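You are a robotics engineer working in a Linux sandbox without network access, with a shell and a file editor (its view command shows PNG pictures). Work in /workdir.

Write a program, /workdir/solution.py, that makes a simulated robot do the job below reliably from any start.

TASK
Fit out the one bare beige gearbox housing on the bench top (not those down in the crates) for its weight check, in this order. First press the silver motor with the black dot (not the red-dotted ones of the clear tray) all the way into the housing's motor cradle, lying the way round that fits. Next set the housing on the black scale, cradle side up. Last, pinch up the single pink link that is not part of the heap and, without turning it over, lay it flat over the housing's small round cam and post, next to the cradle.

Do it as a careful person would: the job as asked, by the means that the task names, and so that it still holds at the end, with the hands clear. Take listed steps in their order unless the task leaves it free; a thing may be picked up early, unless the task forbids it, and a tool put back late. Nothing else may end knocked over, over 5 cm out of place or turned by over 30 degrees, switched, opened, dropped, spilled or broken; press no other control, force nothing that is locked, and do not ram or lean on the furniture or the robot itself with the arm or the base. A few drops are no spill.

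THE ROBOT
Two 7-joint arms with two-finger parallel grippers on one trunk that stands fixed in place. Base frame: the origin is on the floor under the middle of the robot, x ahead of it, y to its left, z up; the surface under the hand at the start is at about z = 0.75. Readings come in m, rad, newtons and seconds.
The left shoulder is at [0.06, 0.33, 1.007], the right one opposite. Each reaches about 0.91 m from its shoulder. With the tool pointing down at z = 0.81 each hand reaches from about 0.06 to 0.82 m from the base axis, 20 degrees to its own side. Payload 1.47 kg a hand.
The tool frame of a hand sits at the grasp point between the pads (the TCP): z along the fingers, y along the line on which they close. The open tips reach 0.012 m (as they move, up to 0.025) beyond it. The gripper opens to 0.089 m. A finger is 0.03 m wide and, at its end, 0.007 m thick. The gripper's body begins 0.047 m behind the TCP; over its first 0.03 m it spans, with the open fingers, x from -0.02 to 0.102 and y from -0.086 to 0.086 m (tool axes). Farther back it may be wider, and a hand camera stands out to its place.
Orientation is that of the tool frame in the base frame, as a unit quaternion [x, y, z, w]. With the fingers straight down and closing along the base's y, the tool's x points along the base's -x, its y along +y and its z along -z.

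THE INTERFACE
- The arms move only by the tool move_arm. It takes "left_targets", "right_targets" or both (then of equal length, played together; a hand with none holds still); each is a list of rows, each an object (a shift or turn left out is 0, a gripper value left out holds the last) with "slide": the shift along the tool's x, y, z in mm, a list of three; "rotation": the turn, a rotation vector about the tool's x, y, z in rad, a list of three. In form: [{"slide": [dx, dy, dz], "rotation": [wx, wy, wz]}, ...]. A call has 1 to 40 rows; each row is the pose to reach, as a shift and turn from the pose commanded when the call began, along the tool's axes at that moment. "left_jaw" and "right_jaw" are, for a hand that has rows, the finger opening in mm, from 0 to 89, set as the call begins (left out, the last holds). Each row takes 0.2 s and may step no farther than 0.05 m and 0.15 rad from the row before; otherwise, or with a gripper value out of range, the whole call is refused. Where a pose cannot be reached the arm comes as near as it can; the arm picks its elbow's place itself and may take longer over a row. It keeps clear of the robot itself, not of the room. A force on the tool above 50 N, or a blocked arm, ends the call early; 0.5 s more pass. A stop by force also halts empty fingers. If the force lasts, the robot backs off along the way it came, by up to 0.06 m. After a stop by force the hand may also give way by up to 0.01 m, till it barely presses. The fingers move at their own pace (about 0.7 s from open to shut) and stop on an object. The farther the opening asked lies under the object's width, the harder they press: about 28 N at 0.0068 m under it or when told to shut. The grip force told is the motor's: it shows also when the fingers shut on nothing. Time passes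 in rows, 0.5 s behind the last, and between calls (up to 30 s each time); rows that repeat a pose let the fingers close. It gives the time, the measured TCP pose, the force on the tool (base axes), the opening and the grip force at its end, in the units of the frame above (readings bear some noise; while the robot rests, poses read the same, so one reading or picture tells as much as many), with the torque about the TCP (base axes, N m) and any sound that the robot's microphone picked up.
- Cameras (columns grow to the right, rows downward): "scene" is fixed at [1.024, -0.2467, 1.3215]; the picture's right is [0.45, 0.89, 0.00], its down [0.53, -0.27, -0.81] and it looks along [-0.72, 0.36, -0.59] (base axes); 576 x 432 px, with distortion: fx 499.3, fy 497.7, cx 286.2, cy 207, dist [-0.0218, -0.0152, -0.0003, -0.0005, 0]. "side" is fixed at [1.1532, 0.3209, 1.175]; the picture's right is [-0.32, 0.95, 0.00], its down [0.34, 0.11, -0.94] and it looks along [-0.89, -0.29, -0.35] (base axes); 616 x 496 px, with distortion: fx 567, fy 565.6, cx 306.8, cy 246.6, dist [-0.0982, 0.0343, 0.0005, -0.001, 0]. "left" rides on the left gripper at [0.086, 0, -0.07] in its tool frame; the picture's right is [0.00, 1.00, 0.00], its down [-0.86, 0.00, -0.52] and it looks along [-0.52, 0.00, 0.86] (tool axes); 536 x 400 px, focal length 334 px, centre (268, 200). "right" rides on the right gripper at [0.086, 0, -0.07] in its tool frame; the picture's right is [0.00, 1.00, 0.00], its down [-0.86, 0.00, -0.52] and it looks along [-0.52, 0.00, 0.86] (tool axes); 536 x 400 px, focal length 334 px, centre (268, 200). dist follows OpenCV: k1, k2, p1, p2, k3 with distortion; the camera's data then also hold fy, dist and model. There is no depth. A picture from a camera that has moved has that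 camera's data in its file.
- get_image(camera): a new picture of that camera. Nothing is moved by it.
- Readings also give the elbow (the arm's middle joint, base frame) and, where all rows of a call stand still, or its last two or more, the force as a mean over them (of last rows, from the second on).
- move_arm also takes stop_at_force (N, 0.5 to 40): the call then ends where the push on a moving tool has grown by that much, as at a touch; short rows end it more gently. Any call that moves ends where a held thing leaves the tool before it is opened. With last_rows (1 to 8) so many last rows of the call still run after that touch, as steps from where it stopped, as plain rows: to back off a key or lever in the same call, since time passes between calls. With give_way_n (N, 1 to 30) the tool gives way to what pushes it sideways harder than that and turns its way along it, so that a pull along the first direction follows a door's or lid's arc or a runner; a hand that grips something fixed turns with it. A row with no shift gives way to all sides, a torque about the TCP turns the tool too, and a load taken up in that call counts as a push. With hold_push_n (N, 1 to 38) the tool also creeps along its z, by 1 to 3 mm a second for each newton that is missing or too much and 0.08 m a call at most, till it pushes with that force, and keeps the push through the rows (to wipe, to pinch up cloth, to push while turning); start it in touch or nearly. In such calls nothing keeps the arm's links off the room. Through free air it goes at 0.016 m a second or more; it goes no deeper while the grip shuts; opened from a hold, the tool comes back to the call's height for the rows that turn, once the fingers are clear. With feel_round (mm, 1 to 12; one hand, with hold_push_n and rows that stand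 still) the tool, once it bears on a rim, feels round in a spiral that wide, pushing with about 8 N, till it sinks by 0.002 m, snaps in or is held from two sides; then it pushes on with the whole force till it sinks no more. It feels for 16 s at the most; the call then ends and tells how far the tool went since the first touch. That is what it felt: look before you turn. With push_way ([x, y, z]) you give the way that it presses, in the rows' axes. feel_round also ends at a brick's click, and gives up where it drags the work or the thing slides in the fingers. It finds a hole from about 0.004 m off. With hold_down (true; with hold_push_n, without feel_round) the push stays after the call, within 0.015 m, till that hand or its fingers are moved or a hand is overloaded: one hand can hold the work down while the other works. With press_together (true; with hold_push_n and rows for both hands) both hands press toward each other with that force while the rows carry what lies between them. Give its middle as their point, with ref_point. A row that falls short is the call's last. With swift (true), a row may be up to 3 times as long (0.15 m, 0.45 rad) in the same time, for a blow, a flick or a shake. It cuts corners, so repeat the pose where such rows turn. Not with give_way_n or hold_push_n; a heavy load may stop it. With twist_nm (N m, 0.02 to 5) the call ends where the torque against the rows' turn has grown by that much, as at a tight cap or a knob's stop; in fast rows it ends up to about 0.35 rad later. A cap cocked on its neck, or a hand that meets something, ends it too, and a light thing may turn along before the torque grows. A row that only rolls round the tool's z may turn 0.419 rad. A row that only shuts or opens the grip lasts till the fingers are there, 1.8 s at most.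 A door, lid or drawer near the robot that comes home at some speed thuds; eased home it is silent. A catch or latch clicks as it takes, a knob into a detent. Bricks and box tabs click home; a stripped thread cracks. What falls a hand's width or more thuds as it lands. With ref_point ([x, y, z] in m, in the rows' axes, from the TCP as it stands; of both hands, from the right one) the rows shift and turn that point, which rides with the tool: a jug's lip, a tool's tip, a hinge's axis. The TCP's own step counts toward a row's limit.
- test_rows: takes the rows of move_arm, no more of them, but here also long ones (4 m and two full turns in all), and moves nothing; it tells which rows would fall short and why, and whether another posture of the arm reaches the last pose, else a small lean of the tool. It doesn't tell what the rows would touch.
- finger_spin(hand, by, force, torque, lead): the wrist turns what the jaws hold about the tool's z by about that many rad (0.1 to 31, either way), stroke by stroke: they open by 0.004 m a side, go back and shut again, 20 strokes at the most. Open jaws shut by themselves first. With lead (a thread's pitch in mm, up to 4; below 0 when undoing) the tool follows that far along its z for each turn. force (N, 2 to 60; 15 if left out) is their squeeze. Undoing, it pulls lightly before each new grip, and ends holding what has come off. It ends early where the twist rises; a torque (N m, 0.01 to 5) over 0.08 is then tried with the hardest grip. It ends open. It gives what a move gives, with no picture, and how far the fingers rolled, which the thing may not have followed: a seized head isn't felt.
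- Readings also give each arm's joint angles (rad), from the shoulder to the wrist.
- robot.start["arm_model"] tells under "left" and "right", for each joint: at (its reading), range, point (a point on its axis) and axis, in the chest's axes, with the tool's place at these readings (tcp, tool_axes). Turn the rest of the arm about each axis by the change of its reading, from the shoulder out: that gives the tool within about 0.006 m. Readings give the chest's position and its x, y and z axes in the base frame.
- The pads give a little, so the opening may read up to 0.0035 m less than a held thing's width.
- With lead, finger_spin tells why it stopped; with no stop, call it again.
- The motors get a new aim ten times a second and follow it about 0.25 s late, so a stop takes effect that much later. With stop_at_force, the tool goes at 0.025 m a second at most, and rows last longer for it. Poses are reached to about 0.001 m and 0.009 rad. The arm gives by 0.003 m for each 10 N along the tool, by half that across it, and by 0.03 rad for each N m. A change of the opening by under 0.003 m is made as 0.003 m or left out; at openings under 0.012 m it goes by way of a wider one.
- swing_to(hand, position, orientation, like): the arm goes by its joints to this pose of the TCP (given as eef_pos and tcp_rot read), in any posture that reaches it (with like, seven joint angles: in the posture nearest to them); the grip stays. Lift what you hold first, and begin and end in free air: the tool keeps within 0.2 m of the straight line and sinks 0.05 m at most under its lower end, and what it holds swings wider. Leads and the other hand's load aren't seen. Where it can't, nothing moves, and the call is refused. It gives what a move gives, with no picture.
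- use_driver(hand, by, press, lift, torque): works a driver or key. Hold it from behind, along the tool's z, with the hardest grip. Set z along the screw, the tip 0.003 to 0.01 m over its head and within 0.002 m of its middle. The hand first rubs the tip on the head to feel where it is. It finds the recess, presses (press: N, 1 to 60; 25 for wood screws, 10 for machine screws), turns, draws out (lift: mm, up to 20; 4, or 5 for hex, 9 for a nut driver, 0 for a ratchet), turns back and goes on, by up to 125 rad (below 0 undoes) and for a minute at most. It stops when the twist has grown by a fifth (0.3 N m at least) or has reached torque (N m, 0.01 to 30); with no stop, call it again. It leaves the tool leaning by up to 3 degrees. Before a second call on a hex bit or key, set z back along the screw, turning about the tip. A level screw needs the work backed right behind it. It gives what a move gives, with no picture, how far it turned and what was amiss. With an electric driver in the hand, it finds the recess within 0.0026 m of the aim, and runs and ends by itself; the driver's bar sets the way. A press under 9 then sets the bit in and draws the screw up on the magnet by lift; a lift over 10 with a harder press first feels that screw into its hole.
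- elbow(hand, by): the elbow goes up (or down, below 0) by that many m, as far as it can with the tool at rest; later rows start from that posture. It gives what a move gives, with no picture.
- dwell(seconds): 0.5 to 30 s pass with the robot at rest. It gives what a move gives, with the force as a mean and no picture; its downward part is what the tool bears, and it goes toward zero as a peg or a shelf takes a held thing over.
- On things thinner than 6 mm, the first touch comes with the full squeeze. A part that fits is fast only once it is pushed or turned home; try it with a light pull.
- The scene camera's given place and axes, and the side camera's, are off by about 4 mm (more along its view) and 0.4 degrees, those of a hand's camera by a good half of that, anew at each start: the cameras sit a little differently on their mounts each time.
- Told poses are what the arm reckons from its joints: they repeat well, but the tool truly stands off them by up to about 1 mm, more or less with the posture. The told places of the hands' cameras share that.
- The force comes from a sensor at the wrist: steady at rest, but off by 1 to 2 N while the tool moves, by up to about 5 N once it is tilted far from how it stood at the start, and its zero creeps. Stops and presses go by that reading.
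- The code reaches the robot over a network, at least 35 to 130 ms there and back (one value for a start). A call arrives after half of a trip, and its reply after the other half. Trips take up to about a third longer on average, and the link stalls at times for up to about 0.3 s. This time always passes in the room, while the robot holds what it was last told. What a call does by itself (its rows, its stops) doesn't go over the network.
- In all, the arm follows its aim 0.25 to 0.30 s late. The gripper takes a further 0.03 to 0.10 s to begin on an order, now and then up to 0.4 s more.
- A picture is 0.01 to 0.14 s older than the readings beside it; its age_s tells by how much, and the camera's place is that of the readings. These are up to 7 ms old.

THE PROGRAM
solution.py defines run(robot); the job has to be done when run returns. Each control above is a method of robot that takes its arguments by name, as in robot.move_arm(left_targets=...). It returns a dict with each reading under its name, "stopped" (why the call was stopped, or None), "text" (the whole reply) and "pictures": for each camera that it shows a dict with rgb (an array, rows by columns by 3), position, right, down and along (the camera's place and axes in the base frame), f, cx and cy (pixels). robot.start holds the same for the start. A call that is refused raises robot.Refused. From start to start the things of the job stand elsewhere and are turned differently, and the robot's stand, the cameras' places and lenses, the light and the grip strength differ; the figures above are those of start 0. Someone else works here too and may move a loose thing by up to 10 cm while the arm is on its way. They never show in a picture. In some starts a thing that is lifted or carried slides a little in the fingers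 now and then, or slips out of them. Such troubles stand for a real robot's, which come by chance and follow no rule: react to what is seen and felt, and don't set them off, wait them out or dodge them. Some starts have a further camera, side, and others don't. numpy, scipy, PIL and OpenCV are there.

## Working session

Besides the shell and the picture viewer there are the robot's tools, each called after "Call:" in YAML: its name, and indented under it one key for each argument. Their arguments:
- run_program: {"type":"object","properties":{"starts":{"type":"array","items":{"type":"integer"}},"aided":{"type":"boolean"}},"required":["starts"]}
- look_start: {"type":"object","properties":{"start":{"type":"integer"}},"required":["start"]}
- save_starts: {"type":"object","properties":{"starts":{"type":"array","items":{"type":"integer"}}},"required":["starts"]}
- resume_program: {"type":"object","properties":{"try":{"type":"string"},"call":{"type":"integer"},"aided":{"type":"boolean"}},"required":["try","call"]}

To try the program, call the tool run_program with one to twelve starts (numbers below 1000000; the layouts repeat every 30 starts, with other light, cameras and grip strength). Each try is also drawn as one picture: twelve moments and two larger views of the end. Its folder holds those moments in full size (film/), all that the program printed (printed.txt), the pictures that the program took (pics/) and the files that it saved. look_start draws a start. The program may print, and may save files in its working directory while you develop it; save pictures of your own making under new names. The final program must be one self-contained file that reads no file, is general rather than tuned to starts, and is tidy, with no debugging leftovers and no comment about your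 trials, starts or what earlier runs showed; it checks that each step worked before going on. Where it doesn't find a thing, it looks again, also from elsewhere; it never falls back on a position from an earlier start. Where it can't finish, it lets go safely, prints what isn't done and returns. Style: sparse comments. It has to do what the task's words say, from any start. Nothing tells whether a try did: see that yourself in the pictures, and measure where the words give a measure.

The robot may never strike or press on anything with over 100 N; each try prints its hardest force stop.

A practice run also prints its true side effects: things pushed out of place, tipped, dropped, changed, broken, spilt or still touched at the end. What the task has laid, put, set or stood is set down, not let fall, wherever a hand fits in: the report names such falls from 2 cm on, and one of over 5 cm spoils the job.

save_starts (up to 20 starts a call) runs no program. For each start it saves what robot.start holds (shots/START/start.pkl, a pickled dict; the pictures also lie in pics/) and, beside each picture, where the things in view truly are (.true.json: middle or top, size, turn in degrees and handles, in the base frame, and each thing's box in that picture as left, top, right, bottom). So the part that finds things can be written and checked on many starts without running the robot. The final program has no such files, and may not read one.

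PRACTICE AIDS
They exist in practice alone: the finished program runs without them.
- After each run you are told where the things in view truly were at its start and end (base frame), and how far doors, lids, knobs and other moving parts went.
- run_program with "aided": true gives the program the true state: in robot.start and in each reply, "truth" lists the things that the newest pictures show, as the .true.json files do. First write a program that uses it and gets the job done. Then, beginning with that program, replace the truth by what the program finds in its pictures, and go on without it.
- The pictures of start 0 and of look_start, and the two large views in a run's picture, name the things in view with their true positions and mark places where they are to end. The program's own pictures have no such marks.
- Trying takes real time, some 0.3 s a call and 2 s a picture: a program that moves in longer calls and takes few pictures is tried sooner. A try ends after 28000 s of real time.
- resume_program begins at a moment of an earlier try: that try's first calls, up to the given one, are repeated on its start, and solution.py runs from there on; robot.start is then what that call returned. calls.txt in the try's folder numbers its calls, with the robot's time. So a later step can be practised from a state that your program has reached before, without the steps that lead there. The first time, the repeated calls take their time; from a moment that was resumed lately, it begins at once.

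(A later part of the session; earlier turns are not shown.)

```bash
sed -n 930,1440p /workdir/solution.py
```

```text
    def __init__(self, part):
        self.places = np.stack(np.meshgrid(*[np.arange(-1.2, 1.21, 0.1)] * 2), -1).reshape(-1, 2)
        self.window = np.array(part.window)
        self.weights = (1 + np.sum((self.places / part.doubt) ** 2, 1) / 4) ** -3

    def enters(self, offsets):
        return np.exp(-0.7 * np.sum((offsets / self.window) ** 2, -1) ** 1.5)

    def rule_out(self, place):
        self.weights *= 1 - 0.85 * self.enters(self.places - place)

    def aim(self):
        return self.places[(self.enters(self.places[:, None] - self.places) @ self.weights).argmax()]


class Job:
    LOOKOUTS = [(400, 150, 340), (400, -80, 340), (400, 330, 340), (540, 60, 340), (540, -200, 340),
                *[(x, y, 240) for x in (330, 450, 570) for y in (-220, -60, 100, 260, 400) if (x, y) != (570, 400)]]
    FAR_RIGHT = frame((640, -120, TABLE))

    def __init__(self, robot):
        self.hands = [Hand(robot, "left"), Hand(robot, "right")]
        self.bench = Bench()
        self.undone = list(STEPS)
        self.motor_in, self.presses = False, 0
        self.astray = None

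    def hand_for(self, *poses):
        """The nearest hand that reaches all of poses, or None."""
        able = [hand for hand in self.hands if all(hand.reaches(pose[:3, 3]) for pose in poses)]
        return min(able, default=None, key=lambda hand: max(np.hypot(*(p[:2, 3] - hand.shoulder)) for p in poses))

    def call_on(self, pose, hand=None):
        """Make a hand ready to work at pose, with the other one out of the way."""
        hand = hand or self.hand_for(pose) or self.hands[pose[1, 3] < 0]
        for other in self.hands:
            if other is not hand:
                other.park()
        if hand.correction is None:
            hand.calibrate()
        return hand

    def survey(self, x, y, height):
        hand = self.call_on(flat(x, y, TABLE, 0))
        hand.go(overhead(x, y, height), jaw=89, exact=False)
        view = hand.look()
        self.bench.note(view)
        return view

    def lookouts(self, near, heights=(320,)):
        if near is None:
            return self.LOOKOUTS
        x, y = np.clip(near[:2, 3], (320, -300), (640, 420))
        return [(x - 15, y, height) for height in heights] + sorted(
            self.LOOKOUTS, key=lambda spot: np.hypot(spot[0] - x, spot[1] - y) - spot[2])

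    def search(self, part, astray=False):
        """Look for the part from above, beginning where it was last seen. Gives the way in which it lies."""
        near = self.bench.forget(part)
        loose = astray and part is not HOUSING
        levels = [TABLE, PAN] + ([self.bench.parts[HOUSING][2, 3] + 12] if loose else [])
        for spot in self.lookouts(near, (220, 320) if astray else (320,)):
            view = self.survey(*spot)
            if loose:
                self.track_housing(view)
            for kind in WAYS_TO_LIE[part.name] if astray else [part]:
                pose = kind.spot(view, levels)
                if pose is None or kind.rough and spacing(pose, near) > 80:
                    continue
                level = self.bench.level_at(pose)
                self.bench.parts[kind] = levelled(pose, level) if kind.rough else pose
                if not (kind.rough or leans(pose) or self.bench.on_housing(kind)):
                    x, y, _ = view.ground(view.project(apply(pose, (0, 0, kind.top))), level + kind.top)
                    self.bench.parts[kind] = flat(x, y, level, yaw_of(pose))
                return kind
        raise Stuck("the %s is nowhere to be seen" % part.name)

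    def search_scale(self):
        near = self.FAR_RIGHT if self.bench.scale is None else self.bench.scale @ frame((40, 0, 0))
        for spot in self.lookouts(near):
            scale = SCALE.spot(self.survey(*spot), [TABLE])
            if scale is not None:
                self.bench.scale = levelled(scale, TABLE)
                return
        raise Stuck("the scale is nowhere to be seen")

    def in_the_way(self, part, pose):
        """Solids of the parts that sit on the housing and hide some of it."""
        if part is not HOUSING:
            return []
        return [s for other, step in ((MOTOR, PRESS), (LINK, LAY)) if step not in self.undone
                for s in other.solids(pose @ other.seat)]

    def follow(self, view, part, pose, others=()):
        """The part's pose, by a picture taken near where it was; None if it isn't there."""
        level = self.bench.level_at(pose)
        start = pose if leans(pose) else levelled(pose, level)
        others = [*others, *self.in_the_way(part, pose)]
        pose, share = part.leaning(view, *part.fit(view, start, others=others), others)
        return pose if share > part.fair else part.spot(view, [level])

    def track_housing(self, view, others=()):
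        """Update the housing's pose from the picture; tells whether it is seen there."""
        pose = self.follow(view, HOUSING, self.bench.parts[HOUSING], others)
        if pose is not None:
            self.bench.parts[HOUSING] = pose
        return pose is not None

    def approach(self, part, goal=None):
        """Bring a hand, open, over the part, from the side that also suits goal. Gives hand, grip and view."""
        pose = self.bench.parts.get(part)
        for _ in range(6):
            pose = self.bench.parts[self.search(part)] if pose is None else pose
            stops = [pose] if goal is None or self.hand_for(pose, goal) is None else [pose, goal]
            hand = self.call_on(pose, self.hand_for(*stops))
            grip = min((part.grip, part.grip @ flat(0, 0, 0, np.pi)),
                       key=lambda grip: max(abs(hand.twist(stop @ grip)) for stop in stops))
            hand.go((pose if leans(pose) else levelled(pose)) @ frame(27 * UP) @ grip, jaw=part.gape)
            view = hand.look()
            aimed, pose = pose, self.follow(view, part, pose)
            if pose is not None:
                self.bench.forget(part)
                self.bench.parts[part] = pose
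                if spacing(pose, aimed) < 6 and abs(wrap(yaw_of(pose) - yaw_of(aimed))) < 0.15:
                    return hand, grip, view
        self.astray = part
        raise Trouble("the %s doesn't stay in sight" % part.name)

    def pick(self, part, goal):
        hand, grip, view = self.approach(part, goal)
        pose = self.bench.parts[part]
        if part is not HOUSING and (leans(pose) or self.bench.on_housing(part)):
            self.astray = part
            raise Trouble("the %s lies askew" % part.name)
        target = pose @ frame((2.5 if part.thin else 16 * tilt_of(pose)) * UP) @ grip
        hand.step(inv(view.tool) @ target, pace=10, stop_at_force=4)
        if hand.stopped and hand.pose[2, 3] > target[2, 3] + 1.5:
            hand.step(frame(-20 * UP), pace=10)
            self.slide(part)
            raise Trouble("the fingers met something beside the %s" % part.name)
        if part.thin:
            # The finger tips have to bear on the surface, or they ride over the thin link.
            hand.touch(8)
            hand.lift(-1.5)
        hand.jaws(part.width - 9)
        hand.part, hand.held = part, inv(grip)
        view = hand.look()
        start = pose if leans(pose) else levelled(view.tool @ hand.held)
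        if part.thin:
            start[2, 3] = apply(view.tool, (0, 0, tip_reach(hand.opening) + 0.3))[2]
        slack = ASKEW if leans(pose) else (5, 5, part.depth_doubt, 0.002, 0.002, 0.3)
        pose, share = part.fit(view, start, slack, others=self.in_the_way(part, start))
        if hand.squeeze < 5 or abs(hand.opening - part.width) > 2.5 or share < part.fair:
            hand.part, self.astray = None, part
            hand.jaws(part.gape)
            raise Trouble("the %s wasn't gripped well" % part.name)
        hand.held = inv(view.tool) @ pose
        self.bench.forget(part)
        if leans(pose):
            hand.lift(PAN + 2 - pose[2, 3], pace=5)
            hand.move(levelled(pose, PAN + part.clearance) @ inv(hand.held), pace=5)
        return hand

    def carry(self, hand, goal, watch=True):
        """Take the held part slowly and low to above goal, looking at it on the way."""
        part, start = hand.part, hand.pose @ hand.held
        points = self.bench.route(start[:3, 3], goal[:3, 3], hand)
        run = np.r_[0, np.cumsum(np.linalg.norm(np.diff(points[:, :2], axis=0), axis=1))]
        yaws = yaw_of(start) + hand.turn_to(goal @ inv(hand.held)) * run / max(run[-1], 1e-6)
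        path = np.c_[points, yaws]
        length = np.r_[0, np.cumsum(np.linalg.norm(np.diff(path, axis=0) * (1, 1, 1, 100), axis=1))]
        marks = np.linspace(0, length[-1], int(length[-1] / 8) + 2)[1:]
        path = np.stack([np.interp(marks, length, column) for column in path.T], -1)
        for leg in np.array_split(path, len(path) // 16 + 1):
            hand.run([inv(hand.pose) @ flat(*point) @ inv(hand.held) for point in [*leg, leg[-1]]])
            stopped = hand.stopped or not hand.is_at(flat(*leg[-1]) @ inv(hand.held))
            if watch or stopped:
                pose = hand.check_hold(hand.look())
                if part is HOUSING:
                    hand.held = inv(hand.pose) @ pose
            if stopped:
                raise Trouble("the arm was stopped while it carried the %s" % part.name)

    def set_down(self, hand, goal, watch=False):
        part = hand.part
        self.carry(hand, goal, watch)
        drop = (hand.pose @ hand.held)[2, 3] - goal[2, 3]
        hand.touch(drop + 12)
        hand.jaws(part.gape)
        hand.part = None
        self.bench.parts[part] = goal
        hand.lift(27, pace=10)

    def bring(self, part, goal):
        """Pick the part up with a hand that reaches goal; the other hand brings it nearer if need be."""
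        hand = self.pick(part, goal)
        if not hand.reaches(goal[:3, 3]):
            self.set_down(hand, self.bench.free_spot(hand.pose @ hand.held, part, self.hands))
            hand = self.pick(part, goal)
        return hand

    def slide(self, part):
        """Draw a part that the fingers can't get round to a free spot, with their tips on top of it."""
        pose, self.astray = self.bench.parts[part], part
        hand, level = self.call_on(pose), self.bench.level_at(pose)
        goal = self.bench.free_spot(pose, part, [hand], top=level, room=part.room)
        way = 1.3 * (goal - pose)[:3, 3] * (1, 1, 0)
        if np.linalg.norm(way) < 4:
            way = 9 * levelled(pose)[:3, 1]
        for ahead in range(4, 22, 2):
            tips = pointing_down(*(apply(pose, part.crown) + ahead * unit(way)), np.arctan2(way[1], way[0]))
            if part is HOUSING or self.bench.floor(tips, (-16.5, 16.5, -8, 8)) < level + part.crown[2] - 1:
                break
        self.bench.forget(part)
        self.bench.parts[part] = goal
        hand.go(raised(hand.easiest(tips), tip_reach(0) + 30), jaw=0)
        if hand.touch(30 + tips[2, 3] - level):
            hand.step(frame(way @ hand.pose[:3, :3]), pace=4, hold_push_n=part.drag)
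        hand.lift(27, pace=10)

    def take_off(self, part, attempt):
        """Pinch a part that stands on end or lies on the housing where the fingers get lowest, and lay it down."""
        pose = self.bench.parts[part]
        hand = self.call_on(pose)
        options = []
        for x, y, heading, width in part.pinches:
            tips = hand.easiest(pointing_down(*apply(pose, (x, y, part.top / 2)), yaw_of(pose) + heading))
            floor = max(self.bench.floor(tips, (-16, 16, s * width / 2, s * (width / 2 + 12))) for s in (-1, 1))
            options.append((max(floor + 0.5, tips[2, 3] - 5), tips, width))
        z, tips, width = sorted(options, key=lambda option: option[0])[(0, 0, 1, 0, -1)[attempt % 5]]
        tips[2, 3] = z + tip_reach(width) + 25
        hand.go(tips, jaw=width + 9)
        hand.touch(25)
        hand.jaws(6)
        held = inv(hand.pose) @ levelled(pose, z - part.top)
        if hand.squeeze < 5 or not self.lift_clear(hand):
            hand.jaws(width + 9)
            hand.lift(25, pace=10)
            return
        hand.part, hand.held = part, held
        self.bench.forget(part)
        if part is STANDING or isinstance(part, Motor) and hand.opening < width - 12:
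            self.roll_off(hand)
        else:
            self.set_down(hand, self.bench.free_spot(pose, part, [hand]))

    def lift_clear(self, hand):
        """Lift the pinched part, levering it out if the housing comes along. Tells whether it is free and held."""
        start, pivot = hand.pose, self.bench.parts[HOUSING] @ frame((0, 20, 10))
        for tilt in (0, 0.3):
            hand.move(pivot @ frame(rotvec=(tilt, 0, 0)) @ inv(pivot) @ start, pace=3, stop_at_force=20)
            before = hand.look()
            hand.lift(10, pace=3)
            jammed = housing_rides_along(before, hand.look())
            hand.move(raised(start, 10))
            if not jammed:
                return hand.squeeze > 5
            hand.touch(10)
        return False

    def roll_motor(self):
        """Roll a tumbled motor on towards its underside, holding it by its ends."""
        pose = self.bench.parts[TUMBLED]
        # Keeping to one hand keeps the rolls going the same way round.
        hand = self.call_on(pose, next((hand for hand in self.hands if hand.reaches(pose[:3, 3])), None))
        tips = hand.easiest(pointing_down(*pose[:2, 3], TABLE + 30.5, yaw_of(pose)))
        hand.go(tips @ inv(MOTOR.bite), jaw=MOTOR.gape + 4)
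        if hand.touch(22, force=4):
            hand.lift(20, pace=10)
            self.slide(TUMBLED)
            return
        hand.jaws(MOTOR.width - 9)
        if hand.squeeze < 5:
            hand.jaws(MOTOR.gape)
            hand.lift(40, pace=10)
            return
        hand.part, hand.held = TUMBLED, inv(hand.pose) @ self.bench.forget(TUMBLED)
        self.roll_off(hand)

    def roll_off(self, hand):
        """Tilt the tool just over a free spot and let the held motor go, so that it lies on another side."""
        part = hand.part
        spot = self.bench.free_spot(flat(440, hand.pose[1, 3] / 4, TABLE, 0), part, self.hands, top=TABLE, room=56)
        # Tilted sideways rather than towards its shoulder, the hand keeps the forearm off the bench.
        upright = pointing_down(*spot[:2, 3], TABLE + 17, hand.bearing(spot) + 1.1 * hand.sign)
        self.carry(hand, levelled(upright @ inv(part.bite) @ hand.held, TABLE), watch=False)
        hand.run([inv(hand.pose) @ upright @ frame(rotvec=(0, tilt, 0)) @ inv(part.bite)
                  for tilt in np.linspace(0, 1.05, 14)])
        hand.touch(12)
        hand.jaws(part.gape)
        hand.part, self.bench.parts[part] = None, spot
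        hand.lift(40, pace=10)

    def tip_link_back(self):
        """Let a link that has landed on its back tip over the scale's low edge, which rights it again."""
        edge = self.bench.scale @ flat(SCALE_BODY[0] - 1.5, 0, PAN - TABLE, -np.pi / 2)
        self.set_down(self.bring(OVERTURNED, edge), edge)

    def recover(self, part):
        """Get a part that has slipped away to where it can be gripped again."""
        for attempt in range(12):
            self.astray = part = self.search(part, astray=True)
            pose = self.bench.parts[part]
            if part is STANDING or self.bench.on_housing(part):
                if part in (MOTOR, LINK) and self.sits_right(part):
                    return
                self.take_off(part, attempt)
            elif leans(pose) and part is HOUSING:
                return
            elif part is PROPPED or leans(pose) or self.bench.hems_in(part):
                self.slide(part)
            elif part is TUMBLED:
                self.roll_motor()
            elif part is OVERTURNED:
                self.tip_link_back()
            else:
                return
        raise Stuck("the %s can't be got at" % part.name)

    def sits_right(self, part):
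        if spacing(self.bench.parts[part], self.bench.parts[HOUSING] @ part.seat) > 6:
            return False
        self.inspect()
        right = self.motor_in if part is MOTOR else LAY not in self.undone
        if right:
            self.bench.forget(part)
        return right

    def insert(self, hand):
        """Lower the held part into its seat, steering by sight and trying again where it catches."""
        part, key = hand.part, np.array(hand.part.key)
        belief, depth_errors = Belief(part), []
        aim, entry, steered, free, idle = belief.aim(), np.zeros(2), 0, True, hand.push
        for _ in range(120):
            view = hand.look()
            pose = hand.check_hold(view)
            if not self.track_housing(view, part.solids(pose)):
                raise Trouble("the housing has been moved")
            seat = self.bench.parts[HOUSING] @ part.seat
            offset = apply(inv(seat) @ pose, key) - key
            # Errors of depth lie along the line of sight; they show when the part catches on the rim.
            ray = apply(inv(seat), view.camera[:3, 3]) - key - offset
            caught = hand.push > idle + 1.2 and abs(offset[2] - part.rim) < 1.5
            if caught:
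                depth_errors.append(offset[2] - part.rim)
            offset -= ray / ray[2] * np.median([0.0] + 2 * depth_errors)
            miss = np.r_[aim - offset[:2], 0]
            turn = wrap(yaw_of(seat) - yaw_of(pose))
            if caught or offset[2] > part.rim - 0.3:
                entry = offset[:2] - caught * ray[:2] / ray[2] * (offset[2] - part.rim)
            elif free and abs(offset[0] - entry[0]) > 0.6:
                # It shoves the housing aside as it goes in, and would jam.
                caught = True
            elif free and offset[2] < part.rim - 1.5:
                return
            free = not caught and (free or offset[2] > part.rim + 0.5)
            lined_up = np.linalg.norm(miss[:2] / part.window) <= 0.55 and abs(turn) <= part.skew
            if caught:
                belief.rule_out(entry)
                aim, steered = belief.aim(), 0
                hand.lift(1 + round((hand.push - idle) / 2.5))
            elif hand.push > idle + 3:
                raise Trouble("something is in the way of the %s" % part.name)
            elif not free:
                hand.lift(1)
            elif np.linalg.norm(miss) > 3 or offset[2] > part.rim + 3:
                height = part.rim + 1.3 if np.linalg.norm(miss) < 3 else offset[2]
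                if np.linalg.norm(miss) > 15:
                    self.carry(hand, seat)
                else:
                    hand.step(inv(view.tool) @ seat @ frame((*aim, height)) @ inv(inv(view.tool) @ pose), pace=5)
            elif steered < 5 and offset[2] > part.rim + 0.25 and not lined_up:
                self.steer(hand, view.tool, apply(pose, key), seat[:3, :3] @ miss, turn)
                steered += 1
            else:
                hand.lift(-1)
        raise Trouble("the %s doesn't go in" % part.name)

    @staticmethod
    def steer(hand, tool, point, shift, turn):
        """Move point by shift. The arm moves in steps of 1 mm, so less than that is done by leaning the tool."""
        lever = point[2] - tool[2, 3]
        lean = -lever * tool[:3, 2] * (1, 1, 0)
        if np.linalg.norm(shift + lean) > 1.0 or abs(turn) > 0.022:
            upright = pointing_down(*tool[:3, 3], yaw_of(tool))
            about = point - lean
            hand.step(inv(tool) @ frame(point + shift) @ flat(0, 0, 0, turn) @ frame(-about) @ upright)
        else:
            rest = shift - turn * np.cross(UP, point - tool[:3, 3])
            hand.step(frame(rotvec=tool[:3, :3].T @ (np.cross(UP, rest) / lever + turn * UP)))

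    def seated(self, view, part, housing):
        """The part's pose relative to its seat, or None if it isn't seen there."""
        seat = housing @ part.seat
        pose, share = part.fit(view, seat, part.seat_play, (6, 4, 2.5, 1.5, 1.5))
        return inv(seat) @ pose if share > part.fair else None

    def inspect(self):
        """Look at the housing from close by and note which steps are still to do."""
        _, _, view = self.approach(HOUSING)
        housing = self.bench.parts[HOUSING]
        motor, link = (self.seated(view, part, housing) for part in (MOTOR, LINK))
        self.motor_in = motor is not None and motor[2, 3] < 3.5 and tilt_of(motor) < 0.2
        done = {PRESS: self.motor_in and self.presses > 0 and motor[2, 3] < (0.6 if self.presses < 3 else 1.2),
                WEIGH: spacing(housing, self.bench.scale) < 20 and not leans(housing),
                LAY: link is not None and np.hypot(*link[:2, 3]) < 2 and abs(yaw_of(link)) < 0.12}
        self.undone = [step for step in STEPS if not done[step]]

    def put_in(self, part):
        """Fetch the part, lower it into its seat and see that it stays there."""
        hand = self.bring(part, self.bench.parts[HOUSING] @ part.seat)
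        self.carry(hand, self.bench.parts[HOUSING] @ part.seat)
        self.insert(hand)
        hand.touch(part.sink)
        hand.jaws(part.width + 5.5)
        hand.part, self.bench.parts[part] = None, self.bench.parts[HOUSING] @ part.seat
        hand.lift(20, pace=10)
        self.astray = part
        if not self.sits_right(part):
            raise Trouble("the %s doesn't sit right" % part.name)
        self.astray = None

    def fit_motor(self):
        if not self.motor_in:
            self.presses = 0
            self.put_in(MOTOR)
        if self.presses > 4:
            raise Stuck("the motor doesn't go home")
        housing = self.bench.parts[HOUSING]
        hand = self.call_on(housing)
        # Nearly shut, the fingers stand across the motor's top, clear of the boss beside it.
        tips = hand.easiest(housing @ MOTOR.seat @ flat(-2, (3, -1, 7)[self.presses % 3], 25 + tip_reach(8), 0) @ DOWN)
        hand.go(raised(tips, 5), jaw=8)
        view = hand.look()
        seen = self.follow(view, HOUSING, housing, MOTOR.solids(housing @ MOTOR.seat))
        if seen is None or spacing(seen, housing) > 3 or abs(wrap(yaw_of(seen) - yaw_of(housing))) > 0.05:
            raise Trouble("the housing has been moved")
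        hand.step(inv(view.tool) @ seen @ inv(housing) @ tips)
        hand.touch(14)
        hand.step(np.eye(4), rest=5, hold_push_n=32 if self.presses == 0 else 37)
        self.presses += 1
        hand.lift(30, pace=10)

    def weigh(self):
        self.search_scale()
        goal = self.bench.scale @ flat(0, 0, PAN - TABLE, np.pi)
        self.set_down(self.bring(HOUSING, goal), goal, watch=True)
        self.search_scale()

    def let_go(self):
        """After trouble: set down whatever is still held and get the fingers clear."""
        for hand in self.hands:
            part = hand.part
            if part is not None:
                pose = hand.pose @ hand.held
                try:
                    if hand.squeeze > 5:
                        self.set_down(hand, self.bench.free_spot(pose, part, [hand]))
                except Trouble:
                    pose = hand.pose @ hand.held
                    if hand.squeeze > 5:
                        hand.touch(50)
                        hand.jaws(part.gape)
                if hand.part is not None:
                    hand.part = None
                    self.bench.parts[part] = levelled(pose, self.bench.level_at(pose))
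                    self.astray = part
            if hand.pose[2, 3] < 820:
                hand.lift(30, pace=10)

    def work(self):
        self.search_scale()
        actions = {PRESS: self.fit_motor, WEIGH: self.weigh, LAY: lambda: self.put_in(LINK)}
        troubles = []
        for _ in range(30):
            try:
                if self.astray is not None:
                    self.recover(self.astray)
                    self.astray = None
                self.inspect()
                if self.undone:
                    actions[self.undone[0]]()
                if not self.undone:
                    return
            except Trouble as trouble:
                troubles.append(str(trouble))
                if troubles.count(str(trouble)) > 5:
                    raise
                print("Trying again:", trouble)
                self.let_go()


def run(robot):
    job = Job(robot)
    try:
        job.work()
    except Exception as error:
        print("Giving up:", error)
        job.let_go()
    for hand in job.hands:
        if hand.pose[2, 3] < hand.SAFE:
            hand.lift(hand.SAFE + 40 - hand.pose[2, 3])
    for step in job.undone:
        print("Not done:", step)
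```

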